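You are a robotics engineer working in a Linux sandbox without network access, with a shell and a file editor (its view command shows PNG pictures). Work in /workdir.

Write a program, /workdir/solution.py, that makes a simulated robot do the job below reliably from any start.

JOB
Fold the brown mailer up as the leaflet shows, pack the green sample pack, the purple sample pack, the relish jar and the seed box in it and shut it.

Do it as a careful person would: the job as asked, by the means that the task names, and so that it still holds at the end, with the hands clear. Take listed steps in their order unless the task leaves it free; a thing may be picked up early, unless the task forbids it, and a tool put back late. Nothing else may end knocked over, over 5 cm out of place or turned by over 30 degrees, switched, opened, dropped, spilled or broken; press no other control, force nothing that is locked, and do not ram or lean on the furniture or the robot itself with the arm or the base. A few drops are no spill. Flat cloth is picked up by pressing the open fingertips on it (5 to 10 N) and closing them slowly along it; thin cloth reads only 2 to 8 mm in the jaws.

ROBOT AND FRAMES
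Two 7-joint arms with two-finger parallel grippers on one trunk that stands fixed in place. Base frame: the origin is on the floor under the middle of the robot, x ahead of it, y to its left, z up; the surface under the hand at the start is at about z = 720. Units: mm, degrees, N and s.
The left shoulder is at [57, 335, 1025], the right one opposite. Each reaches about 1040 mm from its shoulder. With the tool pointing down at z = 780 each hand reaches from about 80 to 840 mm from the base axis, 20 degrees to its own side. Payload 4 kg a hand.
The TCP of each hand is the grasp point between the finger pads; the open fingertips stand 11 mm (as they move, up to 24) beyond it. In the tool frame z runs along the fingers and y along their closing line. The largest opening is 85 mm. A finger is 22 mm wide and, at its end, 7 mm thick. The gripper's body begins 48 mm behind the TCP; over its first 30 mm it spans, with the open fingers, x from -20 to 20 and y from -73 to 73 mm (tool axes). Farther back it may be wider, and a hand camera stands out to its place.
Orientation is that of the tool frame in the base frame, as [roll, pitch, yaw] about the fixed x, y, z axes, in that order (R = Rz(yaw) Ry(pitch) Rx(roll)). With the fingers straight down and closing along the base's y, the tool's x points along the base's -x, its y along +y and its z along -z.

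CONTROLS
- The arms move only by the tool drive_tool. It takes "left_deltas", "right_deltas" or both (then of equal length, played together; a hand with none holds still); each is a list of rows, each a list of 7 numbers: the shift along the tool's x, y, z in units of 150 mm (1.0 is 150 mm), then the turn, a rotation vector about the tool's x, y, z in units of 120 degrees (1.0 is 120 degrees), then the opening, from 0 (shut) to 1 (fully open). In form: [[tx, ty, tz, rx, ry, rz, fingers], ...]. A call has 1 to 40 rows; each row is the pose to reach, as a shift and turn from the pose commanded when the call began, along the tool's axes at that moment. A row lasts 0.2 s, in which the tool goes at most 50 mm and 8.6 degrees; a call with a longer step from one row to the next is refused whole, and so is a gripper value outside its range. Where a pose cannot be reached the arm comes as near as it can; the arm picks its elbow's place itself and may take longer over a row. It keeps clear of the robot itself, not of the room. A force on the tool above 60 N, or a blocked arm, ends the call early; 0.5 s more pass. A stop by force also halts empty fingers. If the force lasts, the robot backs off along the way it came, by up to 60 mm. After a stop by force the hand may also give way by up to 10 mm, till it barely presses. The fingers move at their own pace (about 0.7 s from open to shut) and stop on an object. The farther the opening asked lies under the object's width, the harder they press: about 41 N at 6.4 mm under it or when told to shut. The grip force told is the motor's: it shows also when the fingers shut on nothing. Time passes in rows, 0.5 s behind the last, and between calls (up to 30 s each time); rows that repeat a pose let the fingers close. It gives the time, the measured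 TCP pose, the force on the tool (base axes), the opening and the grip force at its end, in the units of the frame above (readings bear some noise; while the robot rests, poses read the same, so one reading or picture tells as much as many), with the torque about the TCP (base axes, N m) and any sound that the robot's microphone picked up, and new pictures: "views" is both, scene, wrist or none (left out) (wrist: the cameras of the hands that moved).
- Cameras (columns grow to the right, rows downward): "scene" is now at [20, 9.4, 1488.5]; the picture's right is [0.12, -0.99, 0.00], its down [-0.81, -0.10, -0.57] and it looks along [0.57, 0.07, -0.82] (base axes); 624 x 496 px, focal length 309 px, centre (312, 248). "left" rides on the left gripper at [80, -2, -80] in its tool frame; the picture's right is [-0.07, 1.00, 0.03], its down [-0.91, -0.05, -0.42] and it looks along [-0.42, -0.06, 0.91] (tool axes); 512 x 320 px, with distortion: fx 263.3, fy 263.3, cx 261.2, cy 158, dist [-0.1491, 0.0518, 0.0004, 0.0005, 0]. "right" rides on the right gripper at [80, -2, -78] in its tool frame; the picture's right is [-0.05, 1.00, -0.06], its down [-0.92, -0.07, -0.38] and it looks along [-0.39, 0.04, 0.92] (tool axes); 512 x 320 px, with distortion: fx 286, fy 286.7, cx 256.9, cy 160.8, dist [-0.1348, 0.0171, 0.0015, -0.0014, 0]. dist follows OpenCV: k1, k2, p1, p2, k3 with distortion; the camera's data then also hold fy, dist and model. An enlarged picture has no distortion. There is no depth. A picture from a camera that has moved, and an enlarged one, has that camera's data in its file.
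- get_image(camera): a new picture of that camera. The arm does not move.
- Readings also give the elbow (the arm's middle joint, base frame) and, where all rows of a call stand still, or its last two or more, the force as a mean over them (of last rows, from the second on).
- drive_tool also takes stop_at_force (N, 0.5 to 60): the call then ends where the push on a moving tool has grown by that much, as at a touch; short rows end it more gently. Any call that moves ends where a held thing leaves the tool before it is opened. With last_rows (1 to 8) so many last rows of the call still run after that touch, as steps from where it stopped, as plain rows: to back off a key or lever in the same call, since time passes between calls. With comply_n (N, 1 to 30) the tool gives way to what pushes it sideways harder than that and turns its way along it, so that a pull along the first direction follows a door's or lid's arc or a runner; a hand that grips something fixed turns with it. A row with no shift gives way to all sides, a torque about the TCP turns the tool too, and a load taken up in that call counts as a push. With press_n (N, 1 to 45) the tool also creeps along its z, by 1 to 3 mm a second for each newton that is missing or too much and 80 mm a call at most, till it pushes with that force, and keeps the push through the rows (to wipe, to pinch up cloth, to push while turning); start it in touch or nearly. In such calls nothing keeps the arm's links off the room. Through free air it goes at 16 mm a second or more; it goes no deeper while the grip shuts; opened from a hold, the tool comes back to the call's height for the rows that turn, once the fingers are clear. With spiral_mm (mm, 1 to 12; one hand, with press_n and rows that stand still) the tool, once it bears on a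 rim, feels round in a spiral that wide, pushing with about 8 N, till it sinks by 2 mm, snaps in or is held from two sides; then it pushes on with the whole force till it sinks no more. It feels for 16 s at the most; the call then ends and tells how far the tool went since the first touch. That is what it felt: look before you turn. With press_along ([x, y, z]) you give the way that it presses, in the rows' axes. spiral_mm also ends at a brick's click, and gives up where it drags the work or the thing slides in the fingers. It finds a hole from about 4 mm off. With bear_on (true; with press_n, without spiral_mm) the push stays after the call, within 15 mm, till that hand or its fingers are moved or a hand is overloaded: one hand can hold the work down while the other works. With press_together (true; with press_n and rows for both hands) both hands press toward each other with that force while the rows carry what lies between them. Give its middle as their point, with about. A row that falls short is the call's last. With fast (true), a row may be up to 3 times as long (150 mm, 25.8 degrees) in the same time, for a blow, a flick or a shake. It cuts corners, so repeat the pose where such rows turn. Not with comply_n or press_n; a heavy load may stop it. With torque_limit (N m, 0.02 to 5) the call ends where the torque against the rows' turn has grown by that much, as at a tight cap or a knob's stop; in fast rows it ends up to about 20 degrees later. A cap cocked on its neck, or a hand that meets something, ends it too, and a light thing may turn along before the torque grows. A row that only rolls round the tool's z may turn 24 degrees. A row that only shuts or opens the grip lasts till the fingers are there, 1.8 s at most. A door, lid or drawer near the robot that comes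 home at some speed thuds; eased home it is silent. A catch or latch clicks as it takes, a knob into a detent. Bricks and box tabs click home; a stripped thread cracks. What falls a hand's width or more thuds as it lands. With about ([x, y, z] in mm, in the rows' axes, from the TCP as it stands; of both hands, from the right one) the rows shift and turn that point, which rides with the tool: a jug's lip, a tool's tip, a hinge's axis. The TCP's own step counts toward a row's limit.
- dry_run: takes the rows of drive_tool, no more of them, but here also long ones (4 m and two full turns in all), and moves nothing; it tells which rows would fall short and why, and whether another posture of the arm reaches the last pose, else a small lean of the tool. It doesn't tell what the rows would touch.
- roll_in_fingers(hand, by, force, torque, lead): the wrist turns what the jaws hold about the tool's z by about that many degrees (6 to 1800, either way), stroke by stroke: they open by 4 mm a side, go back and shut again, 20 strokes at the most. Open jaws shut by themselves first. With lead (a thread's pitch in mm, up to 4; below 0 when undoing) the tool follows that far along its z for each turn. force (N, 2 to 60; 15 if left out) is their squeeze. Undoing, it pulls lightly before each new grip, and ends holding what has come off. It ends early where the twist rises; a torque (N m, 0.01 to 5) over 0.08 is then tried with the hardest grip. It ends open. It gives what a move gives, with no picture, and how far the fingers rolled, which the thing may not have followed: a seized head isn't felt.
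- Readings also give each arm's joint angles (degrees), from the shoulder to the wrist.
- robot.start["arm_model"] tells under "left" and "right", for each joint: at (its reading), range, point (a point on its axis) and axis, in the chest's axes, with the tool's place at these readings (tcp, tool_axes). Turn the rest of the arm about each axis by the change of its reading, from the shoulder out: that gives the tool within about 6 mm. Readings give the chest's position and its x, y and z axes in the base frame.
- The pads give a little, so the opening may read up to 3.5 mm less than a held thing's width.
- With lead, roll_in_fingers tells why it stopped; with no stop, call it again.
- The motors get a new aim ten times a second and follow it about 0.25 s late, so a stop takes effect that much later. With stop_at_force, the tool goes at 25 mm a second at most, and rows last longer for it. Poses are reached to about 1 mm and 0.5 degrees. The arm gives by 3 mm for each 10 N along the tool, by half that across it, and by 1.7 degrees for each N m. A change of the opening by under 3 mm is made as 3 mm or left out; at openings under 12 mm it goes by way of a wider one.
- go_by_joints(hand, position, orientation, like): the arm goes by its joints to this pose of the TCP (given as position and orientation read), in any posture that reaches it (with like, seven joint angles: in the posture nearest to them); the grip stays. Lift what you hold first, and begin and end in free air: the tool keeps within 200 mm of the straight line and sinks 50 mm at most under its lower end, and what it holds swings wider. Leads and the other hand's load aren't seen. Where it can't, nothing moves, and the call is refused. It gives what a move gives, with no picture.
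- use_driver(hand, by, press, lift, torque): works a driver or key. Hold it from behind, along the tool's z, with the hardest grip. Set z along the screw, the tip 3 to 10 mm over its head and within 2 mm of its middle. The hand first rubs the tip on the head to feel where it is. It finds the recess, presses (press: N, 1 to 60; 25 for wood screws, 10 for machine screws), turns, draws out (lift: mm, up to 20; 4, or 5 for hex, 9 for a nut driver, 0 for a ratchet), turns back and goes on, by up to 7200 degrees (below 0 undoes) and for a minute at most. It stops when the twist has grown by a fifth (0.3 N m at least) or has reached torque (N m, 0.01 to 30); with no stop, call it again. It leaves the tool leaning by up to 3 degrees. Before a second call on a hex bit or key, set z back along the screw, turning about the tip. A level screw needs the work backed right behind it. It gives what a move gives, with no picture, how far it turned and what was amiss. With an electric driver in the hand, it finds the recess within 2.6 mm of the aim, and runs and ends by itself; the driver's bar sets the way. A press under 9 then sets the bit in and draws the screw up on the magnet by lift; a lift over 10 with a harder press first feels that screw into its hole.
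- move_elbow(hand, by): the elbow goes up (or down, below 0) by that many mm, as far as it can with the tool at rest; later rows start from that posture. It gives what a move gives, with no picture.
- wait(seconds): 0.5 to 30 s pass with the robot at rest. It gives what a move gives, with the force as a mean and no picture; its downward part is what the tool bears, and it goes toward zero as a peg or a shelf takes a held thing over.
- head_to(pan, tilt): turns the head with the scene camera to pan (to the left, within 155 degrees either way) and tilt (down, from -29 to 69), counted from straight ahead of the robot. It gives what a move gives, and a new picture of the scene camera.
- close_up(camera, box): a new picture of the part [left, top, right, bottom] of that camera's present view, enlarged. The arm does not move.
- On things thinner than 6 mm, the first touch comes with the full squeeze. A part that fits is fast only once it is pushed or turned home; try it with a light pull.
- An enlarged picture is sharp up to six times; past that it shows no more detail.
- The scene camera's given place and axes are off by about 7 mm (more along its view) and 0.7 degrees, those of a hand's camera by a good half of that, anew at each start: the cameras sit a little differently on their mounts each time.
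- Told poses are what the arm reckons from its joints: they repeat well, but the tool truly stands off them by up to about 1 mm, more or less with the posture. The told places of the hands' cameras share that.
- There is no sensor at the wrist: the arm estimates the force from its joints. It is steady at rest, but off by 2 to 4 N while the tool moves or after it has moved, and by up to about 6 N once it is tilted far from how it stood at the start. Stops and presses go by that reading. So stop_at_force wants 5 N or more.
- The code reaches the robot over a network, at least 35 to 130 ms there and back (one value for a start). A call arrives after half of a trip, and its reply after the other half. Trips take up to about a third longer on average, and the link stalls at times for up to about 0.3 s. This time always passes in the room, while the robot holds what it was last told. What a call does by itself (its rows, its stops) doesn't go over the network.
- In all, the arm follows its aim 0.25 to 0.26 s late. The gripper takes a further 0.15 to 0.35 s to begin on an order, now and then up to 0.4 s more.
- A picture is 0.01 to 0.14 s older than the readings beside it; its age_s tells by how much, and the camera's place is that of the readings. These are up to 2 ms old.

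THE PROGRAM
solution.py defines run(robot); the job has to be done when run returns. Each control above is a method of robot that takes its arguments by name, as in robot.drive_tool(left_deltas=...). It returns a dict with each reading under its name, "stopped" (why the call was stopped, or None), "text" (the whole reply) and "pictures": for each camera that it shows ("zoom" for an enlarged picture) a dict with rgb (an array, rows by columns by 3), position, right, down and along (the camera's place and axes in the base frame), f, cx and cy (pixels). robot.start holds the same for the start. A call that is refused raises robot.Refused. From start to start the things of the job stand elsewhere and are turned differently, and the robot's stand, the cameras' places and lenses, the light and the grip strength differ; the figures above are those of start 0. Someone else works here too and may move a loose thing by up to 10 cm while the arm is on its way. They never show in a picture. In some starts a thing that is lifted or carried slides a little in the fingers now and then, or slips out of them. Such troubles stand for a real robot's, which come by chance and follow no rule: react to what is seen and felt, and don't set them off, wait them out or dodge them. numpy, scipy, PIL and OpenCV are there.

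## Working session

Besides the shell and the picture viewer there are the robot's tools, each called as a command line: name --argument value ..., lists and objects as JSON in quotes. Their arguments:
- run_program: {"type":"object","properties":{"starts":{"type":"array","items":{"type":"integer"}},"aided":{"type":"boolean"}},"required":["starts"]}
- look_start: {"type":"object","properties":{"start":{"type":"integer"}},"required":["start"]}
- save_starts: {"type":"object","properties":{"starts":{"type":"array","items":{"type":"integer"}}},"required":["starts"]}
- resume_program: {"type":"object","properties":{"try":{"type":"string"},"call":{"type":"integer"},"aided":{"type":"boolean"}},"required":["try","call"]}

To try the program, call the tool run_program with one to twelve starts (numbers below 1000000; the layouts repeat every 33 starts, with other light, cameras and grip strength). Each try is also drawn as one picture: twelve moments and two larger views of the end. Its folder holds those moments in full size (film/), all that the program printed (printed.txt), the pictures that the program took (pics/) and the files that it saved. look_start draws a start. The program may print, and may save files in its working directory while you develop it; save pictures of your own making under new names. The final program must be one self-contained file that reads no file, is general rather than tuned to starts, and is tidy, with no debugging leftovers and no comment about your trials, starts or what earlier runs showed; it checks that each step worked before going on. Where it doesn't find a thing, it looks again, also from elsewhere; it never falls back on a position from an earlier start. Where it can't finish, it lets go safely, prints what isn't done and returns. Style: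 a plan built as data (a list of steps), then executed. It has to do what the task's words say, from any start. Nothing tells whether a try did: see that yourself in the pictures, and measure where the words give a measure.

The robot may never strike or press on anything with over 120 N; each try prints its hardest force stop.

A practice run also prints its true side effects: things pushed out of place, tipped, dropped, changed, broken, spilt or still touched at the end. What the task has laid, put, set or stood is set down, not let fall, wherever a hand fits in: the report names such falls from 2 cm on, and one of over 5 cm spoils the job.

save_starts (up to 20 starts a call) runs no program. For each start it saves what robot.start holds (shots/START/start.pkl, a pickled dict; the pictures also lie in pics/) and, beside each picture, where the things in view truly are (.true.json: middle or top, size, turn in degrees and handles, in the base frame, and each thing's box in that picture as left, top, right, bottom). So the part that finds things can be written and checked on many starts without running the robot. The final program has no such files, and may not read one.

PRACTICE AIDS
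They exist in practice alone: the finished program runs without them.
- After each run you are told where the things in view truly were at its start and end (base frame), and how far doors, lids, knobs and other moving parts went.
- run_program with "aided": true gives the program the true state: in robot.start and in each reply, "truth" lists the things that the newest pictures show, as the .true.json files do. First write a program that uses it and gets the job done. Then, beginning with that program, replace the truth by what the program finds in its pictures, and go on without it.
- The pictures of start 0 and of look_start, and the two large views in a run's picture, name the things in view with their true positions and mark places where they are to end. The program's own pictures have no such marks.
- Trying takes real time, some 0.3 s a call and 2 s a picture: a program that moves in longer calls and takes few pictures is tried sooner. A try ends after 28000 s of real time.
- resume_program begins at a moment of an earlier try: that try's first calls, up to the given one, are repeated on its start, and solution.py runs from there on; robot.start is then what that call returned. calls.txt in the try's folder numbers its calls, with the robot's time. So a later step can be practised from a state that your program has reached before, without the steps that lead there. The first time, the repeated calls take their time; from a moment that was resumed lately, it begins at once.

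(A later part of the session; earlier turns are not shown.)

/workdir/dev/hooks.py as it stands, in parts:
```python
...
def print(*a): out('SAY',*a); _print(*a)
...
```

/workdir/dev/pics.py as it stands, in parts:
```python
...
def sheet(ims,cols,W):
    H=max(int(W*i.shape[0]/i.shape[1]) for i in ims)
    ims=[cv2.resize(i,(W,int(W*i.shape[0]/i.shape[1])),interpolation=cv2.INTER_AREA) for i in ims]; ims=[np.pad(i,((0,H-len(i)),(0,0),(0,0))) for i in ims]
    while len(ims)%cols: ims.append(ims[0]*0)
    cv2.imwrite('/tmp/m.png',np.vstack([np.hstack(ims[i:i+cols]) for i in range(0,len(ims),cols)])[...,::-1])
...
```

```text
truly, parts that move: brown mailer left inner wall turns from 90 (shut) to 0 (open) degrees: 0 at the start, 0 to 109.9 on the way, 86.6 at the end; brown mailer left wall top turns from 90 (shut) to 0 (open) degrees: 0 at the start, 0 to 93.9 on the way, 92.7 at the end; brown mailer left outer wall turns from 90 (shut) to 0 (open) degrees: -0 at the start, -0.1 to 91 on the way, 89.5 at the end; brown mailer left back ear turns from 90 (shut) to 0 (open) degrees: 0 at the start, -28.3 to 155.4 on the way, 89.5 at the end; brown mailer left front ear turns from 90 (shut) to 0 (open) degrees: -0 at the start, -54.4 to 172 on the way, 89.5 at the end; brown mailer left lid wing turns from 90 (shut) to 0 (open) degrees: 0 at the start, -0.8 to 166.1 on the way, 97 at the end; brown mailer right lid wing turns from 90 (shut) to 0 (open) degrees: 0 at the start, -0.7 to 165.8 on the way, 98.1 at the end; brown mailer back wall turns from 90 (shut) to 0 (open) degrees: -0 at the start, -0 to 148.8 on the way, 91.1 at the end
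The mailer is folded, packed and shut.

start 1012: the program ran to its end; ended at 870 s after 424 calls; force stops 0; side effects: none; picture: runs/055_start1012/film.png
truly, at the start (base frame, mm): brown mailer middle [616.0, -119.0, 722.0], turned -73.0 degrees; sample pack middle [446.0, 113.0, 739.0], turned 19.0 degrees; brown mailer inside top [620.0, -118.0, 724.0], turned -73.0 degrees; sample pack middle [702.0, 178.0, 739.0], turned 133.0 degrees; relish jar middle [563.0, -382.0, 739.0], turned -169.0 degrees; seed box middle [717.0, -388.0, 730.0], turned 179.0 degrees; brown mailer left inner wall middle [561.0, 64.0, 722.0], turned to 0.0 degrees (shut 90.0, open 0.0); brown mailer left wall top middle [570.0, 34.0, 722.0], turned to 0.0 degrees (shut 90.0, open 0.0); brown mailer left outer wall middle [579.0, 3.0, 722.0], turned to -0.0 degrees (shut 90.0, open 0.0); brown mailer left front ear middle [501.0, -29.0, 722.0], turned to -0.0 degrees (shut 90.0, open 0.0); brown mailer left back ear middle [662.0, 20.0, 722.0], turned to 0.0 degrees (shut 90.0, open 0.0); brown mailer right front ear middle [570.0, -258.0, 722.0], turned to -0.0 degrees (shut 90.0, open 0.0); brown mailer left lid wing middle [748.0, 34.0, 722.0], turned to 0.0 degrees (shut 90.0, open 0.0); brown mailer front wall middle [534.0, -144.0, 722.0], turned to 0.0 degrees (shut 90.0, open 0.0); brown mailer back wall middle [698.0, -94.0, 722.0], turned to -0.0 degrees (shut 90.0, open 0.0); brown mailer right outer wall middle [653.0, -241.0, 722.0], turned to -0.0 degrees (shut 90.0, open 0.0)
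truly, at the end (base frame, mm): brown mailer middle [493.0, -40.0, 722.0], turned -92.0 degrees; sample pack middle [511.0, 19.0, 742.0], turned -93.0 degrees; brown mailer inside top [497.0, -40.0, 724.0], turned -92.0 degrees; sample pack middle [507.0, -97.0, 742.0], turned 88.0 degrees; seed box middle [468.0, -38.0, 733.0], turned -3.0 degrees; brown mailer right wall top middle [490.0, -135.0, 780.0], turned to 92.9 degrees (shut 90.0, open 0.0); brown mailer right front ear middle [458.0, -134.0, 750.0], turned to 89.5 degrees (shut 90.0, open 0.0); brown mailer right outer wall middle [489.0, -138.0, 752.0], turned to 89.5 degrees (shut 90.0, open 0.0); brown mailer right lid wing middle [490.0, -123.0, 757.0], turned to 98.9 degrees (shut 90.0, open 0.0); brown mailer right inner wall middle [490.0, -131.0, 752.0], turned to 86.3 degrees (shut 90.0, open 0.0); keeper bar middle [546.0, 446.0, 726.0], turned 22.0 degrees; brown mailer right back ear middle [521.0, -136.0, 750.0], turned to 89.5 degrees (shut 90.0, open 0.0); brown mailer left wall top middle [497.0, 55.0, 780.0], turned to 92.7 degrees (shut 90.0, open 0.0); brown mailer lid middle [494.0, -40.0, 778.0], turned to 91.3 degrees (shut 90.0, open 0.0); brown mailer left front ear middle [465.0, 57.0, 750.0], turned to 89.5 degrees (shut 90.0, open 0.0); brown mailer left outer wall middle [497.0, 59.0, 752.0], turned to 89.5 degrees (shut 90.0, open 0.0)
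truly, parts that move: brown mailer left inner wall turns from 90 (shut) to 0 (open) degrees: 0 at the start, 0 to 109.5 on the way, 86.6 at the end; brown mailer left wall top turns from 90 (shut) to 0 (open) degrees: 0 at the start, 0 to 96 on the way, 92.7 at the end; brown mailer left outer wall turns from 90 (shut) to 0 (open) degrees: -0 at the start, -0.1 to 91 on the way, 89.5 at the end; brown mailer left front ear turns from 90 (shut) to 0 (open) degrees: -0 at the start, -62.1 to 172 on the way, 89.5 at the end; brown mailer left back ear turns from 90 (shut) to 0 (open) degrees: 0 at the start, -46.5 to 156.3 on the way, 89.5 at the end; brown mailer right front ear turns from 90 (shut) to 0 (open) degrees: -0 at the start, -62.1 to 172 on the way, 89.5 at the end; brown mailer left lid wing turns from 90 (shut) to 0 (open) degrees: 0 at the start, -0.4 to 166.2 on the way, 97.5 at the end; brown mailer front wall turns from 90 (shut) to 0 (open) degrees: 0 at the start, 0 to 155.9 on the way, 89.3 at the end
The mailer is folded, packed and shut.

start 1015: the program ran to its end; ended at 844 s after 403 calls; force stops 0; side effects: none; picture: runs/055_start1015/film.png
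truly, at the start (base frame, mm): brown mailer middle [641.0, 7.0, 721.0], turned 55.0 degrees; sample pack middle [833.0, -321.0, 736.0], turned -151.0 degrees; brown mailer inside top [638.0, 9.0, 722.0], turned 55.0 degrees; sample pack middle [853.0, 245.0, 736.0], turned 29.0 degrees; relish jar middle [630.0, 273.0, 736.0], turned -84.0 degrees; seed box middle [724.0, -355.0, 729.0], turned 168.0 degrees; brown mailer right lid wing middle [563.0, 193.0, 721.0], turned to 0.0 degrees (shut 90.0, open 0.0); brown mailer lid middle [502.0, 104.0, 721.0], turned to -0.0 degrees (shut 90.0, open 0.0); brown mailer tuck flap middle [436.0, 150.0, 721.0], turned to -0.0 degrees (shut 90.0, open 0.0); brown mailer left inner wall middle [532.0, -150.0, 721.0], turned to 0.0 degrees (shut 90.0, open 0.0); brown mailer back wall middle [571.0, 56.0, 721.0], turned to -0.0 degrees (shut 90.0, open 0.0); brown mailer left wall top middle [550.0, -124.0, 721.0], turned to 0.0 degrees (shut 90.0, open 0.0); brown mailer right back ear middle [640.0, 154.0, 721.0], turned to 0.0 degrees (shut 90.0, open 0.0); brown mailer left front ear middle [642.0, -139.0, 721.0], turned to -0.0 degrees (shut 90.0, open 0.0); brown mailer left outer wall middle [568.0, -98.0, 721.0], turned to -0.0 degrees (shut 90.0, open 0.0); brown mailer left lid wing middle [439.0, 15.0, 721.0], turned to 0.0 degrees (shut 90.0, open 0.0)
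truly, at the end (base frame, mm): brown mailer middle [512.0, -18.0, 721.0], turned -90.0 degrees; sample pack middle [532.0, 42.0, 739.0], turned -90.0 degrees; brown mailer inside top [516.0, -18.0, 722.0], turned -90.0 degrees; sample pack middle [531.0, -77.0, 739.0], turned -91.0 degrees; relish jar middle [542.0, -18.0, 739.0], turned 127.0 degrees; brown mailer right wall top middle [512.0, -114.0, 779.0], turned to 92.9 degrees (shut 90.0, open 0.0); brown mailer right front ear middle [480.0, -113.0, 749.0], turned to 89.5 degrees (shut 90.0, open 0.0); brown mailer right outer wall middle [512.0, -117.0, 750.0], turned to 89.5 degrees (shut 90.0, open 0.0); brown mailer left wall top middle [512.0, 77.0, 779.0], turned to 93.3 degrees (shut 90.0, open 0.0); brown mailer right lid wing middle [512.0, -102.0, 756.0], turned to 99.6 degrees (shut 90.0, open 0.0); brown mailer right inner wall middle [512.0, -110.0, 750.0], turned to 86.4 degrees (shut 90.0, open 0.0); brown mailer right back ear middle [543.0, -113.0, 748.0], turned to 89.5 degrees (shut 90.0, open 0.0); brown mailer left front ear middle [480.0, 77.0, 749.0], turned to 89.5 degrees (shut 90.0, open 0.0); brown mailer left outer wall middle [512.0, 80.0, 750.0], turned to 89.5 degrees (shut 90.0, open 0.0); brown mailer left inner wall middle [512.0, 73.0, 750.0], turned to 86.0 degrees (shut 90.0, open 0.0); brown mailer left lid wing middle [512.0, 66.0, 755.0], turned to 97.6 degrees (shut 90.0, open 0.0)
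truly, parts that move: brown mailer right lid wing turns from 90 (shut) to 0 (open) degrees: 0 at the start, -0.5 to 168.3 on the way, 99.6 at the end; brown mailer lid turns from 90 (shut) to 0 (open) degrees: -0 at the start, -4.1 to 91.3 on the way, 91.3 at the end; brown mailer tuck flap turns from 90 (shut) to 0 (open) degrees: -0 at the start, -0 to 104.2 on the way, 88.3 at the end; brown mailer left inner wall turns from 90 (shut) to 0 (open) degrees: 0 at the start, 0 to 104.5 on the way, 86 at the end; brown mailer back wall turns from 90 (shut) to 0 (open) degrees: -0 at the start, -0 to 152.4 on the way, 91.1 at the end; brown mailer left wall top turns from 90 (shut) to 0 (open) degrees: 0 at the start, 0 to 96 on the way, 93.3 at the end; brown mailer right back ear turns from 90 (shut) to 0 (open) degrees: 0 at the start, -44.9 to 155.5 on the way, 89.5 at the end; brown mailer left front ear turns from 90 (shut) to 0 (open) degrees: -0 at the start, -64.9 to 172 on the way, 89.5 at the end
The mailer is folded, packed and shut.

start 1018: the program ran to its end; ended at 859 s after 432 calls; force stops 0; side effects: none; picture: runs/055_start1018/film.png
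truly, at the start (base frame, mm): brown mailer middle [509.0, -93.0, 714.0], turned -79.0 degrees; sample pack middle [585.0, -382.0, 728.0], turned -132.0 degrees; brown mailer inside top [513.0, -92.0, 715.0], turned -79.0 degrees; sample pack middle [687.0, 262.0, 728.0], turned -104.0 degrees; relish jar middle [536.0, 328.0, 730.0], turned 13.0 degrees; seed box middle [736.0, -242.0, 722.0], turned -102.0 degrees; brown mailer right outer wall middle [534.0, -218.0, 714.0], turned to -0.0 degrees (shut 90.0, open 0.0); brown mailer left inner wall middle [471.0, 95.0, 714.0], turned to 0.0 degrees (shut 90.0, open 0.0); brown mailer right front ear middle [450.0, -227.0, 714.0], turned to -0.0 degrees (shut 90.0, open 0.0); brown mailer right wall top middle [540.0, -250.0, 714.0], turned to 0.0 degrees (shut 90.0, open 0.0); brown mailer right inner wall middle [546.0, -281.0, 714.0], turned to 0.0 degrees (shut 90.0, open 0.0); brown mailer left wall top middle [477.0, 64.0, 714.0], turned to 0.0 degrees (shut 90.0, open 0.0); brown mailer right back ear middle [615.0, -194.0, 714.0], turned to 0.0 degrees (shut 90.0, open 0.0); brown mailer front wall middle [425.0, -110.0, 714.0], turned to 0.0 degrees (shut 90.0, open 0.0); brown mailer left outer wall middle [484.0, 32.0, 714.0], turned to -0.0 degrees (shut 90.0, open 0.0); brown mailer left back ear middle [568.0, 41.0, 714.0], turned to 0.0 degrees (shut 90.0, open 0.0)
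truly, at the end (base frame, mm): brown mailer middle [484.0, -70.0, 714.0], turned -91.0 degrees; brown mailer inside top [488.0, -70.0, 715.0], turned -91.0 degrees; sample pack middle [498.0, -128.0, 731.0], turned 89.0 degrees; relish jar middle [514.0, -71.0, 733.0], turned -47.0 degrees; seed box middle [458.0, -70.0, 725.0], turned -1.0 degrees; brown mailer right wall top middle [483.0, -165.0, 772.0], turned to 93.0 degrees (shut 90.0, open 0.0); brown mailer right outer wall middle [483.0, -169.0, 743.0], turned to 89.5 degrees (shut 90.0, open 0.0); brown mailer right lid wing middle [484.0, -154.0, 749.0], turned to 99.2 degrees (shut 90.0, open 0.0); brown mailer right inner wall middle [483.0, -161.0, 743.0], turned to 86.3 degrees (shut 90.0, open 0.0); brown mailer right back ear middle [514.0, -166.0, 741.0], turned to 89.5 degrees (shut 90.0, open 0.0); brown mailer lid middle [485.0, -70.0, 770.0], turned to 91.5 degrees (shut 90.0, open 0.0); short comb middle [667.0, 397.0, 769.0], turned 88.0 degrees; keeper bar middle [540.0, 505.0, 718.0], turned -14.0 degrees; brown mailer front wall middle [427.0, -69.0, 743.0], turned to 89.4 degrees (shut 90.0, open 0.0); brown mailer tuck flap middle [430.0, -69.0, 742.0], turned to 88.0 degrees (shut 90.0, open 0.0); tall comb middle [669.0, 468.0, 779.0], turned -92.0 degrees
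truly, parts that move: brown mailer right outer wall turns from 90 (shut) to 0 (open) degrees: -0 at the start, -0.1 to 90.7 on the way, 89.5 at the end; brown mailer left inner wall turns from 90 (shut) to 0 (open) degrees: 0 at the start, 0 to 111.3 on the way, 86.7 at the end; brown mailer right front ear turns from 90 (shut) to 0 (open) degrees: -0 at the start, -59 to 171.8 on the way, 89.5 at the end; brown mailer right wall top turns from 90 (shut) to 0 (open) degrees: 0 at the start, 0 to 98.1 on the way, 93 at the end; brown mailer right inner wall turns from 90 (shut) to 0 (open) degrees: 0 at the start, 0 to 109.8 on the way, 86.3 at the end; brown mailer left wall top turns from 90 (shut) to 0 (open) degrees: 0 at the start, 0 to 94.7 on the way, 92.6 at the end; brown mailer right back ear turns from 90 (shut) to 0 (open) degrees: 0 at the start, -45.7 to 156.2 on the way, 89.5 at the end; brown mailer front wall turns from 90 (shut) to 0 (open) degrees: 0 at the start, 0 to 154.9 on the way, 89.4 at the end
The mailer is folded, packed and shut.

start 1021: the program ran to its end; ended at 836 s after 400 calls; force stops 0; side effects: none; picture: runs/055_start1021/film.png
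truly, at the start (base frame, mm): brown mailer middle [558.0, -67.0, 717.0], turned -14.0 degrees; sample pack middle [802.0, 19.0, 731.0], turned 82.0 degrees; brown mailer inside top [559.0, -63.0, 718.0], turned -14.0 degrees; sample pack middle [655.0, 345.0, 731.0], turned -137.0 degrees; relish jar middle [416.0, 301.0, 733.0], turned -157.0 degrees; seed box middle [813.0, -285.0, 723.0], turned -29.0 degrees; brown mailer left lid wing middle [495.0, 124.0, 717.0], turned to 0.0 degrees (shut 90.0, open 0.0); brown mailer tuck flap middle [619.0, 175.0, 717.0], turned to -0.0 degrees (shut 90.0, open 0.0); spray bottle middle [409.0, 498.0, 850.0], turned 124.0 degrees; brown mailer front wall middle [537.0, -150.0, 717.0], turned to 0.0 degrees (shut 90.0, open 0.0); brown mailer lid middle [600.0, 97.0, 717.0], turned to -0.0 degrees (shut 90.0, open 0.0); brown mailer left front ear middle [421.0, -120.0, 717.0], turned to -0.0 degrees (shut 90.0, open 0.0); brown mailer left back ear middle [463.0, 44.0, 717.0], turned to 0.0 degrees (shut 90.0, open 0.0); brown mailer right front ear middle [654.0, -178.0, 717.0], turned to -0.0 degrees (shut 90.0, open 0.0); brown mailer left outer wall middle [435.0, -36.0, 717.0], turned to -0.0 degrees (shut 90.0, open 0.0); brown mailer back wall middle [579.0, 16.0, 717.0], turned to -0.0 degrees (shut 90.0, open 0.0)
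truly, at the end (base frame, mm): brown mailer middle [502.0, -75.0, 717.0], turned -92.0 degrees; sample pack middle [522.0, -18.0, 734.0], turned 88.0 degrees; brown mailer inside top [506.0, -75.0, 718.0], turned -92.0 degrees; sample pack middle [517.0, -133.0, 734.0], turned 87.0 degrees; relish jar middle [530.0, -76.0, 736.0], turned 110.0 degrees; spray bottle middle [409.0, 498.0, 850.0], turned 124.0 degrees; brown mailer right wall top middle [499.0, -170.0, 774.0], turned to 92.9 degrees (shut 90.0, open 0.0); brown mailer right front ear middle [467.0, -169.0, 745.0], turned to 89.5 degrees (shut 90.0, open 0.0); brown mailer right outer wall middle [499.0, -173.0, 746.0], turned to 89.5 degrees (shut 90.0, open 0.0); brown mailer right lid wing middle [500.0, -158.0, 751.0], turned to 99.0 degrees (shut 90.0, open 0.0); brown mailer right inner wall middle [499.0, -166.0, 746.0], turned to 86.4 degrees (shut 90.0, open 0.0); brown mailer right back ear middle [530.0, -171.0, 744.0], turned to 89.5 degrees (shut 90.0, open 0.0); brown mailer lid middle [503.0, -75.0, 772.0], turned to 91.4 degrees (shut 90.0, open 0.0); brown mailer front wall middle [445.0, -73.0, 745.0], turned to 89.3 degrees (shut 90.0, open 0.0); brown mailer tuck flap middle [448.0, -73.0, 744.0], turned to 88.2 degrees (shut 90.0, open 0.0)
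truly, parts that move: brown mailer left lid wing turns from 90 (shut) to 0 (open) degrees: 0 at the start, -0.7 to 168.4 on the way, 99 at the end; brown mailer tuck flap turns from 90 (shut) to 0 (open) degrees: -0 at the start, -0 to 103 on the way, 88.2 at the end; brown mailer front wall turns from 90 (shut) to 0 (open) degrees: 0 at the start, 0 to 155.2 on the way, 89.3 at the end; brown mailer lid turns from 90 (shut) to 0 (open) degrees: -0 at the start, -4 to 91.4 on the way, 91.4 at the end; brown mailer left front ear turns from 90 (shut) to 0 (open) degrees: -0 at the start, -59.7 to 170.9 on the way, 89.5 at the end; brown mailer left back ear turns from 90 (shut) to 0 (open) degrees: 0 at the start, -47.1 to 157 on the way, 89.5 at the end; brown mailer right front ear turns from 90 (shut) to 0 (open) degrees: -0 at the start, -59.7 to 172 on the way, 89.5 at the end; brown mailer left outer wall turns from 90 (shut) to 0 (open) degrees: -0 at the start, -0.1 to 91.5 on the way, 89.5 at the end
Trying to clear the seed box out of the way: the fingers found no seed box
The mailer is folded, packed and shut.

start 1024: the program ran to its end; ended at 904 s after 426 calls; force stops 0; side effects: none; picture: runs/055_start1024/film.png
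truly, at the start (base frame, mm): brown mailer middle [629.0, -22.0, 713.0], turned 69.0 degrees; sample pack middle [577.0, 424.0, 729.0], turned -66.0 degrees; brown mailer inside top [625.0, -20.0, 715.0], turned 69.0 degrees; sample pack middle [472.0, -258.0, 729.0], turned 12.0 degrees; relish jar middle [720.0, 327.0, 729.0], turned 43.0 degrees; seed box middle [849.0, -246.0, 720.0], turned 132.0 degrees; brown mailer right lid wing middle [509.0, 141.0, 713.0], turned to 0.0 degrees (shut 90.0, open 0.0); brown mailer right back ear middle [594.0, 120.0, 713.0], turned to 0.0 degrees (shut 90.0, open 0.0); brown mailer tuck flap middle [396.0, 69.0, 713.0], turned to -0.0 degrees (shut 90.0, open 0.0); brown mailer left back ear middle [507.0, -103.0, 713.0], turned to 0.0 degrees (shut 90.0, open 0.0); brown mailer left lid wing middle [431.0, -61.0, 713.0], turned to 0.0 degrees (shut 90.0, open 0.0); brown mailer lid middle [471.0, 40.0, 713.0], turned to -0.0 degrees (shut 90.0, open 0.0); brown mailer left wall top middle [571.0, -171.0, 713.0], turned to 0.0 degrees (shut 90.0, open 0.0); brown mailer left inner wall middle [559.0, -200.0, 713.0], turned to 0.0 degrees (shut 90.0, open 0.0); brown mailer right inner wall middle [698.0, 157.0, 713.0], turned to 0.0 degrees (shut 90.0, open 0.0); brown mailer right wall top middle [686.0, 127.0, 713.0], turned to 0.0 degrees (shut 90.0, open 0.0)
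truly, at the end (base frame, mm): brown mailer middle [479.0, 25.0, 713.0], turned -92.0 degrees; sample pack middle [497.0, 81.0, 732.0], turned -96.0 degrees; brown mailer inside top [483.0, 25.0, 715.0], turned -92.0 degrees; relish jar middle [509.0, 22.0, 732.0], turned -21.0 degrees; seed box middle [445.0, 23.0, 723.0], turned 178.0 degrees; brown mailer left wall top middle [482.0, 120.0, 771.0], turned to 93.6 degrees (shut 90.0, open 0.0); brown mailer left lid wing middle [480.0, 109.0, 757.0], turned to 98.9 degrees (shut 90.0, open 0.0); brown mailer left front ear middle [450.0, 121.0, 741.0], turned to 89.5 degrees (shut 90.0, open 0.0); spray bottle middle [524.0, 598.0, 847.0], turned 10.0 degrees; brown mailer left outer wall middle [482.0, 123.0, 743.0], turned to 89.5 degrees (shut 90.0, open 0.0); brown mailer left inner wall middle [482.0, 116.0, 742.0], turned to 85.7 degrees (shut 90.0, open 0.0); brown mailer right wall top middle [477.0, -70.0, 771.0], turned to 92.8 degrees (shut 90.0, open 0.0); brown mailer left back ear middle [513.0, 119.0, 741.0], turned to 89.5 degrees (shut 90.0, open 0.0); brown mailer right lid wing middle [475.0, -60.0, 756.0], turned to 95.2 degrees (shut 90.0, open 0.0); brown mailer right outer wall middle [476.0, -74.0, 743.0], turned to 89.5 degrees (shut 90.0, open 0.0); brown mailer right inner wall middle [477.0, -67.0, 742.0], turned to 86.5 degrees (shut 90.0, open 0.0)
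truly, parts that move: brown mailer right lid wing turns from 90 (shut) to 0 (open) degrees: 0 at the start, -0.4 to 167 on the way, 95.2 at the end; brown mailer right back ear turns from 90 (shut) to 0 (open) degrees: 0 at the start, -28.3 to 153 on the way, 89.5 at the end; brown mailer tuck flap turns from 90 (shut) to 0 (open) degrees: -0 at the start, -0 to 104.8 on the way, 95.6 at the end; brown mailer left back ear turns from 90 (shut) to 0 (open) degrees: 0 at the start, -28.3 to 154.8 on the way, 89.5 at the end; brown mailer left lid wing turns from 90 (shut) to 0 (open) degrees: 0 at the start, -0.7 to 168.3 on the way, 98.9 at the end; brown mailer lid turns from 90 (shut) to 0 (open) degrees: -0 at the start, -3.8 to 86.7 on the way, 83 at the end; brown mailer left wall top turns from 90 (shut) to 0 (open) degrees: 0 at the start, 0 to 95.5 on the way, 93.6 at the end; brown mailer left inner wall turns from 90 (shut) to 0 (open) degrees: 0 at the start, 0 to 110.9 on the way, 85.7 at the end
The mailer is folded, packed and shut.

start 1027: the program ran to its end; ended at 796 s after 389 calls; force stops 0; side effects: none; picture: runs/055_start1027/film.png
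truly, at the start (base frame, mm): brown mailer middle [622.0, 49.0, 729.0], turned 118.0 degrees; sample pack middle [485.0, 325.0, 744.0], turned -60.0 degrees; brown mailer inside top [619.0, 47.0, 730.0], turned 118.0 degrees; sample pack middle [729.0, 298.0, 744.0], turned 118.0 degrees; relish jar middle [699.0, -300.0, 745.0], turned -76.0 degrees; seed box middle [859.0, -266.0, 736.0], turned -13.0 degrees; brown mailer right inner wall middle [533.0, 219.0, 729.0], turned to 0.0 degrees (shut 90.0, open 0.0); brown mailer right wall top middle [548.0, 191.0, 729.0], turned to 0.0 degrees (shut 90.0, open 0.0); brown mailer right outer wall middle [563.0, 162.0, 729.0], turned to -0.0 degrees (shut 90.0, open 0.0); brown mailer right front ear middle [641.0, 194.0, 729.0], turned to -0.0 degrees (shut 90.0, open 0.0); brown mailer right back ear middle [492.0, 116.0, 729.0], turned to 0.0 degrees (shut 90.0, open 0.0); brown mailer right lid wing middle [421.0, 65.0, 729.0], turned to 0.0 degrees (shut 90.0, open 0.0); short comb middle [728.0, 494.0, 790.0], turned 81.0 degrees; keeper bar middle [537.0, 552.0, 732.0], turned 0.0 degrees; brown mailer front wall middle [698.0, 89.0, 729.0], turned to 0.0 degrees (shut 90.0, open 0.0); brown mailer back wall middle [547.0, 9.0, 729.0], turned to -0.0 degrees (shut 90.0, open 0.0)
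truly, at the end (base frame, mm): brown mailer middle [487.0, 15.0, 729.0], turned -93.0 degrees; sample pack middle [506.0, 70.0, 747.0], turned -94.0 degrees; brown mailer inside top [491.0, 15.0, 730.0], turned -93.0 degrees; sample pack middle [498.0, -44.0, 747.0], turned 86.0 degrees; seed box middle [461.0, 16.0, 739.0], turned 177.0 degrees; brown mailer left wall top middle [492.0, 110.0, 787.0], turned to 92.8 degrees (shut 90.0, open 0.0); brown mailer right wall top middle [482.0, -80.0, 787.0], turned to 92.8 degrees (shut 90.0, open 0.0); brown mailer left front ear middle [460.0, 112.0, 757.0], turned to 89.5 degrees (shut 90.0, open 0.0); brown mailer left outer wall middle [492.0, 113.0, 758.0], turned to 89.5 degrees (shut 90.0, open 0.0); brown mailer left lid wing middle [492.0, 99.0, 764.0], turned to 98.6 degrees (shut 90.0, open 0.0); brown mailer left inner wall middle [492.0, 106.0, 758.0], turned to 86.5 degrees (shut 90.0, open 0.0); brown mailer left back ear middle [523.0, 108.0, 756.0], turned to 89.5 degrees (shut 90.0, open 0.0); brown mailer right front ear middle [450.0, -78.0, 757.0], turned to 89.5 degrees (shut 90.0, open 0.0); brown mailer right outer wall middle [482.0, -83.0, 758.0], turned to 89.5 degrees (shut 90.0, open 0.0); brown mailer right inner wall middle [482.0, -76.0, 758.0], turned to 86.5 degrees (shut 90.0, open 0.0); brown mailer right lid wing middle [483.0, -68.0, 764.0], turned to 99.3 degrees (shut 90.0, open 0.0)
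truly, parts that move: brown mailer right inner wall turns from 90 (shut) to 0 (open) degrees: 0 at the start, 0 to 107.8 on the way, 86.5 at the end; brown mailer right wall top turns from 90 (shut) to 0 (open) degrees: 0 at the start, 0 to 98.7 on the way, 92.8 at the end; brown mailer right outer wall turns from 90 (shut) to 0 (open) degrees: -0 at the start, -0.1 to 90.9 on the way, 89.5 at the end; brown mailer right front ear turns from 90 (shut) to 0 (open) degrees: -0 at the start, -62.3 to 171.7 on the way, 89.5 at the end; brown mailer right back ear turns from 90 (shut) to 0 (open) degrees: 0 at the start, -37 to 155.5 on the way, 89.5 at the end; brown mailer right lid wing turns from 90 (shut) to 0 (open) degrees: 0 at the start, -0.7 to 167.7 on the way, 99.3 at the end; brown mailer front wall turns from 90 (shut) to 0 (open) degrees: 0 at the start, 0 to 156 on the way, 89.4 at the end; brown mailer back wall turns from 90 (shut) to 0 (open) degrees: -0 at the start, -0.1 to 150.8 on the way, 90.9 at the end
The mailer is folded, packed and shut.

start 1030: the program ran to its end; ended at 833 s after 395 calls; force stops 0; side effects: none; picture: runs/055_start1030/film.png
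truly, at the start (base frame, mm): brown mailer middle [622.0, -114.0, 727.0], turned 70.0 degrees; sample pack middle [534.0, 316.0, 742.0], turned -105.0 degrees; brown mailer inside top [618.0, -113.0, 728.0], turned 70.0 degrees; sample pack middle [743.0, -342.0, 742.0], turned -3.0 degrees; relish jar middle [755.0, 250.0, 741.0], turned -129.0 degrees; seed box middle [865.0, -277.0, 734.0], turned 146.0 degrees; brown mailer right lid wing middle [500.0, 47.0, 727.0], turned to 0.0 degrees (shut 90.0, open 0.0); brown mailer left back ear middle [501.0, -197.0, 727.0], turned to 0.0 degrees (shut 90.0, open 0.0); brown mailer right back ear middle [585.0, 27.0, 727.0], turned to 0.0 degrees (shut 90.0, open 0.0); brown mailer left wall top middle [566.0, -264.0, 727.0], turned to 0.0 degrees (shut 90.0, open 0.0); brown mailer left inner wall middle [555.0, -294.0, 727.0], turned to 0.0 degrees (shut 90.0, open 0.0); brown mailer left outer wall middle [578.0, -234.0, 727.0], turned to -0.0 degrees (shut 90.0, open 0.0); brown mailer left lid wing middle [425.0, -156.0, 727.0], turned to 0.0 degrees (shut 90.0, open 0.0); brown mailer right inner wall middle [689.0, 65.0, 727.0], turned to 0.0 degrees (shut 90.0, open 0.0); brown mailer right wall top middle [678.0, 36.0, 727.0], turned to 0.0 degrees (shut 90.0, open 0.0); brown mailer back wall middle [542.0, -84.0, 727.0], turned to -0.0 degrees (shut 90.0, open 0.0)
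truly, at the end (base frame, mm): brown mailer middle [485.0, -36.0, 727.0], turned -89.0 degrees; sample pack middle [504.0, 23.0, 745.0], turned 91.0 degrees; brown mailer inside top [489.0, -36.0, 728.0], turned -89.0 degrees; relish jar middle [516.0, -35.0, 744.0], turned -158.0 degrees; seed box middle [459.0, -35.0, 737.0], turned 0.0 degrees; brown mailer right wall top middle [486.0, -131.0, 785.0], turned to 92.9 degrees (shut 90.0, open 0.0); brown mailer right front ear middle [454.0, -131.0, 755.0], turned to 89.5 degrees (shut 90.0, open 0.0); brown mailer right outer wall middle [486.0, -134.0, 756.0], turned to 89.5 degrees (shut 90.0, open 0.0); brown mailer right lid wing middle [486.0, -120.0, 761.0], turned to 98.3 degrees (shut 90.0, open 0.0); brown mailer right inner wall middle [486.0, -127.0, 756.0], turned to 86.4 degrees (shut 90.0, open 0.0); brown mailer right back ear middle [517.0, -130.0, 754.0], turned to 89.5 degrees (shut 90.0, open 0.0); keeper bar middle [520.0, 494.0, 730.0], turned 36.0 degrees; brown mailer left wall top middle [483.0, 60.0, 785.0], turned to 92.6 degrees (shut 90.0, open 0.0); brown mailer left front ear middle [451.0, 59.0, 755.0], turned to 89.5 degrees (shut 90.0, open 0.0); brown mailer lid middle [485.0, -36.0, 782.0], turned to 91.3 degrees (shut 90.0, open 0.0); brown mailer left outer wall middle [483.0, 63.0, 756.0], turned to 89.5 degrees (shut 90.0, open 0.0)
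truly, parts that move: brown mailer right lid wing turns from 90 (shut) to 0 (open) degrees: 0 at the start, -0.4 to 166.3 on the way, 98.3 at the end; brown mailer left back ear turns from 90 (shut) to 0 (open) degrees: 0 at the start, -30 to 155.1 on the way, 89.5 at the end; brown mailer right back ear turns from 90 (shut) to 0 (open) degrees: 0 at the start, -30 to 153.6 on the way, 89.5 at the end; brown mailer left wall top turns from 90 (shut) to 0 (open) degrees: 0 at the start, 0 to 95 on the way, 92.6 at the end; brown mailer left inner wall turns from 90 (shut) to 0 (open) degrees: 0 at the start, 0 to 104.9 on the way, 86.6 at the end; brown mailer left outer wall turns from 90 (shut) to 0 (open) degrees: -0 at the start, -0.1 to 90.9 on the way, 89.5 at the end; brown mailer left lid wing turns from 90 (shut) to 0 (open) degrees: 0 at the start, -0.5 to 166.3 on the way, 96.3 at the end; brown mailer right inner wall turns from 90 (shut) to 0 (open) degrees: 0 at the start, 0 to 110 on the way, 86.4 at the end
Trying to clear the seed box out of the way: the fingers found no seed box
The mailer is folded, packed and shut.

start 1033: the program ran to its end; ended at 900 s after 435 calls; force stops 0; side effects: none; picture: runs/055_start1033/film.png
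truly, at the start (base frame, mm): brown mailer middle [619.0, -47.0, 720.0], turned -2.0 degrees; sample pack middle [743.0, 310.0, 735.0], turned 132.0 degrees; brown mailer inside top [619.0, -43.0, 722.0], turned -2.0 degrees; sample pack middle [770.0, 228.0, 735.0], turned 26.0 degrees; relish jar middle [466.0, -227.0, 735.0], turned 94.0 degrees; seed box middle [775.0, -233.0, 728.0], turned -103.0 degrees; brown mailer left lid wing middle [518.0, 128.0, 720.0], turned to 0.0 degrees (shut 90.0, open 0.0); brown mailer tuck flap middle [630.0, 202.0, 720.0], turned to -0.0 degrees (shut 90.0, open 0.0); brown mailer left front ear middle [495.0, -126.0, 720.0], turned to -0.0 degrees (shut 90.0, open 0.0); brown mailer lid middle [626.0, 122.0, 720.0], turned to -0.0 degrees (shut 90.0, open 0.0); brown mailer left back ear middle [503.0, 42.0, 720.0], turned to 0.0 degrees (shut 90.0, open 0.0); brown mailer front wall middle [615.0, -132.0, 720.0], turned to 0.0 degrees (shut 90.0, open 0.0); brown mailer left outer wall middle [491.0, -42.0, 720.0], turned to -0.0 degrees (shut 90.0, open 0.0); brown mailer left wall top middle [459.0, -40.0, 720.0], turned to 0.0 degrees (shut 90.0, open 0.0); brown mailer left inner wall middle [427.0, -39.0, 720.0], turned to 0.0 degrees (shut 90.0, open 0.0); brown mailer back wall middle [623.0, 39.0, 720.0], turned to -0.0 degrees (shut 90.0, open 0.0)
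truly, at the end (base frame, mm): brown mailer middle [519.0, -20.0, 720.0], turned -89.0 degrees; sample pack middle [534.0, 37.0, 738.0], turned 91.0 degrees; brown mailer inside top [523.0, -20.0, 722.0], turned -89.0 degrees; sample pack middle [536.0, -76.0, 738.0], turned -89.0 degrees; relish jar middle [551.0, -19.0, 739.0], turned 4.0 degrees; seed box middle [493.0, -20.0, 731.0], turned -179.0 degrees; brown mailer right wall top middle [520.0, -115.0, 778.0], turned to 92.8 degrees (shut 90.0, open 0.0); brown mailer right front ear middle [488.0, -115.0, 748.0], turned to 89.5 degrees (shut 90.0, open 0.0); brown mailer left wall top middle [517.0, 76.0, 778.0], turned to 92.7 degrees (shut 90.0, open 0.0); brown mailer right outer wall middle [520.0, -118.0, 749.0], turned to 89.5 degrees (shut 90.0, open 0.0); brown mailer right lid wing middle [520.0, -103.0, 755.0], turned to 99.1 degrees (shut 90.0, open 0.0); brown mailer right inner wall middle [520.0, -111.0, 749.0], turned to 86.5 degrees (shut 90.0, open 0.0); brown mailer right back ear middle [551.0, -114.0, 747.0], turned to 89.5 degrees (shut 90.0, open 0.0); brown mailer left front ear middle [486.0, 75.0, 748.0], turned to 89.5 degrees (shut 90.0, open 0.0); brown mailer left outer wall middle [517.0, 79.0, 749.0], turned to 89.5 degrees (shut 90.0, open 0.0); brown mailer left inner wall middle [518.0, 72.0, 749.0], turned to 86.6 degrees (shut 90.0, open 0.0)
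truly, parts that move: brown mailer left lid wing turns from 90 (shut) to 0 (open) degrees: 0 at the start, -0.7 to 167.2 on the way, 98 at the end; brown mailer tuck flap turns from 90 (shut) to 0 (open) degrees: -0 at the start, -0 to 105.1 on the way, 88.2 at the end; brown mailer left front ear turns from 90 (shut) to 0 (open) degrees: -0 at the start, -59.8 to 172 on the way, 89.5 at the end; brown mailer lid turns from 90 (shut) to 0 (open) degrees: -0 at the start, -3.9 to 91.3 on the way, 91.3 at the end; brown mailer left back ear turns from 90 (shut) to 0 (open) degrees: 0 at the start, -40.9 to 156.5 on the way, 89.5 at the end; brown mailer front wall turns from 90 (shut) to 0 (open) degrees: 0 at the start, 0 to 155.2 on the way, 89.3 at the end; brown mailer left outer wall turns from 90 (shut) to 0 (open) degrees: -0 at the start, -0.1 to 91 on the way, 89.5 at the end; brown mailer left wall top turns from 90 (shut) to 0 (open) degrees: 0 at the start, 0 to 94.1 on the way, 92.7 at the end
Trying to pack the purple sample pack: the fingers found no purple sample pack
The mailer is folded, packed and shut.

start 1002: the program ran to its end; ended at 788 s after 382 calls; force stops 0; side effects: none; picture: runs/055_start1002/film.png
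truly, at the start (base frame, mm): brown mailer middle [524.0, -89.0, 713.0], turned -76.0 degrees; sample pack middle [525.0, 320.0, 727.0], turned 164.0 degrees; brown mailer inside top [528.0, -88.0, 714.0], turned -76.0 degrees; sample pack middle [684.0, 357.0, 727.0], turned -25.0 degrees; relish jar middle [713.0, -218.0, 728.0], turned 84.0 degrees; seed box middle [388.0, -242.0, 720.0], turned -168.0 degrees; brown mailer left inner wall middle [479.0, 98.0, 713.0], turned to 0.0 degrees (shut 90.0, open 0.0); brown mailer left wall top middle [487.0, 67.0, 713.0], turned to 0.0 degrees (shut 90.0, open 0.0); brown mailer right front ear middle [470.0, -225.0, 713.0], turned to -0.0 degrees (shut 90.0, open 0.0); brown mailer left outer wall middle [494.0, 35.0, 713.0], turned to -0.0 degrees (shut 90.0, open 0.0); brown mailer left back ear middle [578.0, 47.0, 713.0], turned to 0.0 degrees (shut 90.0, open 0.0); brown mailer right outer wall middle [554.0, -213.0, 713.0], turned to -0.0 degrees (shut 90.0, open 0.0); brown mailer right wall top middle [561.0, -244.0, 713.0], turned to 0.0 degrees (shut 90.0, open 0.0); brown mailer right inner wall middle [569.0, -275.0, 713.0], turned to 0.0 degrees (shut 90.0, open 0.0); brown mailer left lid wing middle [664.0, 56.0, 713.0], turned to 0.0 degrees (shut 90.0, open 0.0); brown mailer front wall middle [441.0, -109.0, 713.0], turned to 0.0 degrees (shut 90.0, open 0.0)
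truly, at the end (base frame, mm): brown mailer middle [491.0, -74.0, 713.0], turned -90.0 degrees; sample pack middle [509.0, -18.0, 730.0], turned 90.0 degrees; brown mailer inside top [495.0, -74.0, 714.0], turned -90.0 degrees; sample pack middle [510.0, -134.0, 730.0], turned -90.0 degrees; relish jar middle [521.0, -77.0, 731.0], turned -157.0 degrees; brown mailer right wall top middle [492.0, -169.0, 771.0], turned to 92.7 degrees (shut 90.0, open 0.0); brown mailer right front ear middle [460.0, -169.0, 741.0], turned to 89.5 degrees (shut 90.0, open 0.0); brown mailer right outer wall middle [492.0, -173.0, 742.0], turned to 89.5 degrees (shut 90.0, open 0.0); brown mailer right lid wing middle [492.0, -158.0, 748.0], turned to 97.8 degrees (shut 90.0, open 0.0); brown mailer right inner wall middle [492.0, -166.0, 742.0], turned to 86.5 degrees (shut 90.0, open 0.0); brown mailer right back ear middle [523.0, -169.0, 740.0], turned to 89.5 degrees (shut 90.0, open 0.0); brown mailer lid middle [492.0, -74.0, 769.0], turned to 91.4 degrees (shut 90.0, open 0.0); brown mailer front wall middle [435.0, -74.0, 742.0], turned to 89.3 degrees (shut 90.0, open 0.0); keeper bar middle [476.0, 536.0, 716.0], turned -6.0 degrees; brown mailer tuck flap middle [438.0, -74.0, 741.0], turned to 88.1 degrees (shut 90.0, open 0.0)
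truly, parts that move: brown mailer left inner wall turns from 90 (shut) to 0 (open) degrees: 0 at the start, 0 to 110.2 on the way, 85.8 at the end; brown mailer left wall top turns from 90 (shut) to 0 (open) degrees: 0 at the start, 0 to 95.1 on the way, 93.4 at the end; brown mailer right front ear turns from 90 (shut) to 0 (open) degrees: -0 at the start, -63.4 to 172 on the way, 89.5 at the end; brown mailer left outer wall turns from 90 (shut) to 0 (open) degrees: -0 at the start, -0.1 to 91.1 on the way, 89.5 at the end; brown mailer left back ear turns from 90 (shut) to 0 (open) degrees: 0 at the start, -43.1 to 157.7 on the way, 89.5 at the end; brown mailer right outer wall turns from 90 (shut) to 0 (open) degrees: -0 at the start, -0.1 to 90.7 on the way, 89.5 at the end; brown mailer right wall top turns from 90 (shut) to 0 (open) degrees: 0 at the start, 0 to 98.1 on the way, 92.7 at the end; brown mailer right inner wall turns from 90 (shut) to 0 (open) degrees: 0 at the start, 0 to 104.5 on the way, 86.5 at the end
The mailer is folded, packed and shut.
```

```bash
cd /workdir && ls runs/055_start1024 runs/055_start1024/pics | tail -32 | tr '\n' ' '; tail -95 runs/055_start1024/calls.txt | cut -c1-150 | grep -v drive_tool | tail -40; cat dev/pics.py
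```

```text
381_zoom.json 381_zoom.png 382_zoom.json 382_zoom.png 396_zoom.json 396_zoom.png 411_zoom.json 411_zoom.png 435_zoom.json 435_zoom.png 437_zoom.json 437_zoom.png 440_zoom.json 440_zoom.png 441_zoom.json 441_zoom.png 455_zoom.json 455_zoom.png 457_zoom.json 457_zoom.png 460_zoom.json 460_zoom.png 461_zoom.json 461_zoom.png 473_zoom.json 473_zoom.png 475_zoom.json 475_zoom.png 478_zoom.json 478_zoom.png 479_zoom.json 479_zoom.png 332 674.3 s go_by_joints
333 674.5 s close_up
334 674.7 s close_up
340 696.2 s wait
346 707.2 s go_by_joints
347 708.2 s go_by_joints
348 708.3 s close_up
354 729.9 s wait
360 740.7 s go_by_joints
361 741.5 s go_by_joints
362 741.7 s close_up
377 794.2 s wait
382 803.7 s go_by_joints
383 804.7 s go_by_joints
384 804.9 s close_up
386 808.1 s close_up
388 812.0 s go_by_joints
389 812.1 s close_up
390 812.4 s close_up
396 842.5 s wait
401 852.0 s go_by_joints
402 854.8 s go_by_joints
403 854.9 s close_up
405 858.0 s close_up
407 861.4 s go_by_joints
408 861.5 s close_up
409 861.9 s close_up
413 885.6 s wait
418 895.2 s go_by_joints
419 896.1 s go_by_joints
420 896.2 s close_up
422 899.5 s close_up
424 903.5 s go_by_joints
425 903.7 s close_up
426 904.0 s close_up
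"""python3 dev/pics.py RUN cols width n1 n2 ... -> /tmp/m.png"""
import sys,pickle,cv2,numpy as np,glob
def load(run):
    D={}
    with open(glob.glob(f'/workdir/runs/{run}')[0]+'/data.pkl','rb') as f:
        while True:
            try: e=pickle.load(f)
            except EOFError: return D
            e['pic']['rgb']=cv2.imdecode(e['pic']['rgb'],1); D[e['n']]=e
def sheet(ims,cols,W):
    H=max(int(W*i.shape[0]/i.shape[1]) for i in ims)
    ims=[cv2.resize(i,(W,int(W*i.shape[0]/i.shape[1])),interpolation=cv2.INTER_AREA) for i in ims]; ims=[np.pad(i,((0,H-len(i)),(0,0),(0,0))) for i in ims]
    while len(ims)%cols: ims.append(ims[0]*0)
    cv2.imwrite('/tmp/m.png',np.vstack([np.hstack(ims[i:i+cols]) for i in range(0,len(ims),cols)])[...,::-1])
if __name__=='__main__':
    D=load(sys.argv[1]); sheet([D[int(n)]['pic']['rgb'] for n in sys.argv[4:]],int(sys.argv[2]),int(sys.argv[3]))
```

View /workdir/runs/055_start1024/film.png

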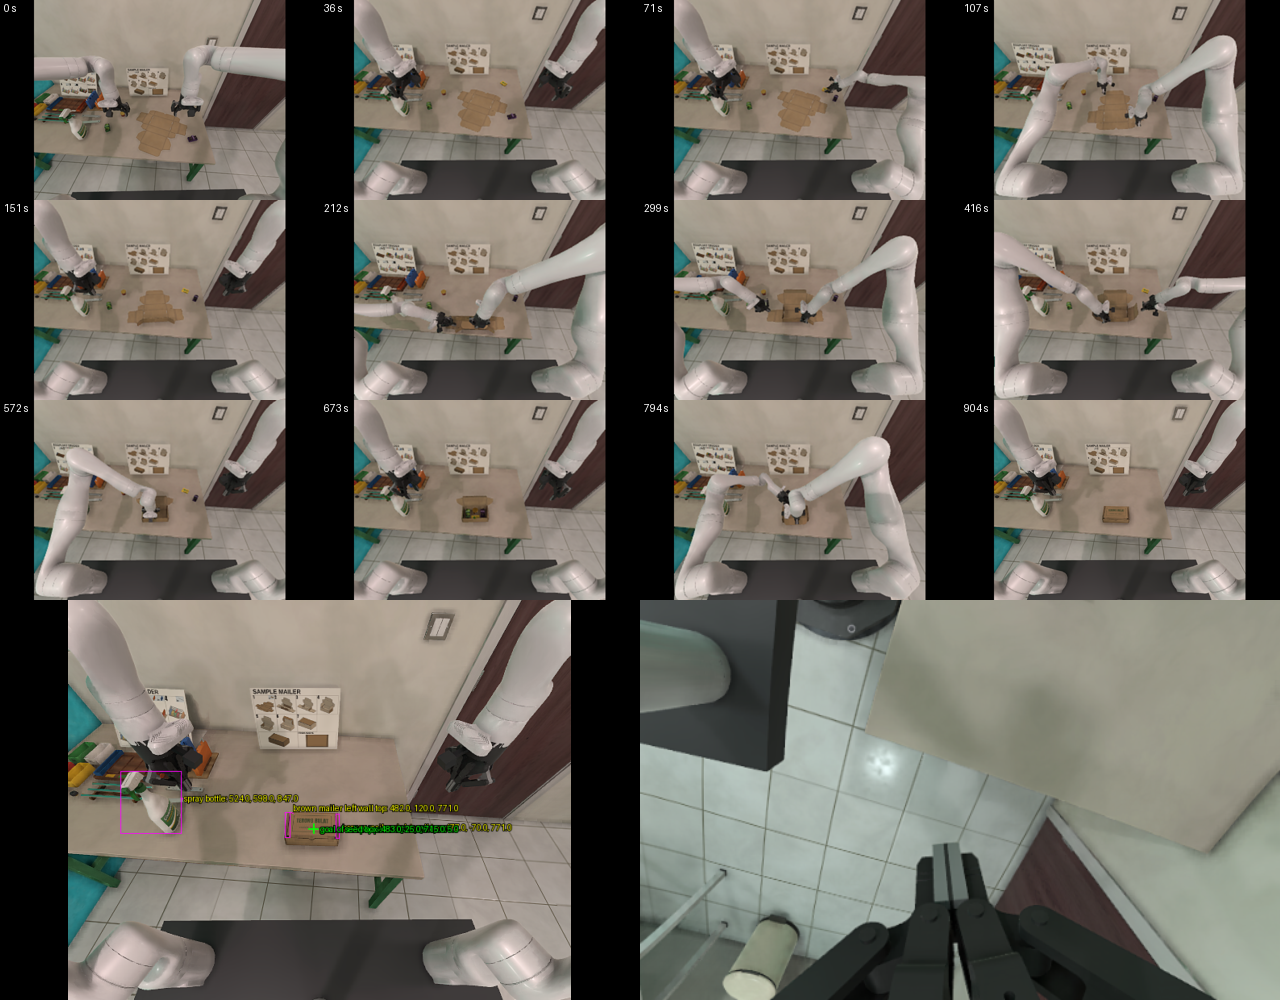

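```bash
cd /workdir && ls runs/055_start1024/pics/*.png | tail -22 | head -10 | tr '\n' ' '; sed -n '316,335p' runs/055_start1024/calls.txt | tr '\n' ';'; python3 - <<'E'
import sys,glob,cv2; sys.path.insert(0,'dev')
from pics import sheet
f=sorted(glob.glob('runs/055_start1024/pics/*.png'))
i=f.index('runs/055_start1024/pics/381_zoom.png')
sel=[f[i-2],f[i-1],f[i+1],'runs/055_start1024/pics/475_zoom.png']; print(sel)
sheet([cv2.imread(p)[...,::-1] for p in sel],2,620)
E
```

```text
runs/055_start1024/pics/353_zoom.png runs/055_start1024/pics/355_zoom.png runs/055_start1024/pics/366_zoom.png runs/055_start1024/pics/367_zoom.png runs/055_start1024/pics/368_zoom.png runs/055_start1024/pics/370_zoom.png runs/055_start1024/pics/381_zoom.png runs/055_start1024/pics/382_zoom.png runs/055_start1024/pics/396_zoom.png runs/055_start1024/pics/411_zoom.png 316 642.2 s drive_tool;317 644.6 s drive_tool;318 645.7 s go_by_joints;319 645.8 s close_up;320 646.1 s close_up;321 646.2 s close_up;322 649.9 s drive_tool;323 650.0 s close_up;324 652.3 s drive_tool;325 654.5 s drive_tool;326 655.9 s drive_tool;327 662.3 s drive_tool;328 667.3 s drive_tool;329 668.6 s drive_tool;330 670.5 s drive_tool;331 673.3 s drive_tool;332 674.3 s go_by_joints;333 674.5 s close_up;334 674.7 s close_up;335 678.0 s drive_tool;['runs/055_start1024/pics/368_zoom.png', 'runs/055_start1024/pics/370_zoom.png', 'runs/055_start1024/pics/382_zoom.png', 'runs/055_start1024/pics/475_zoom.png']
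```

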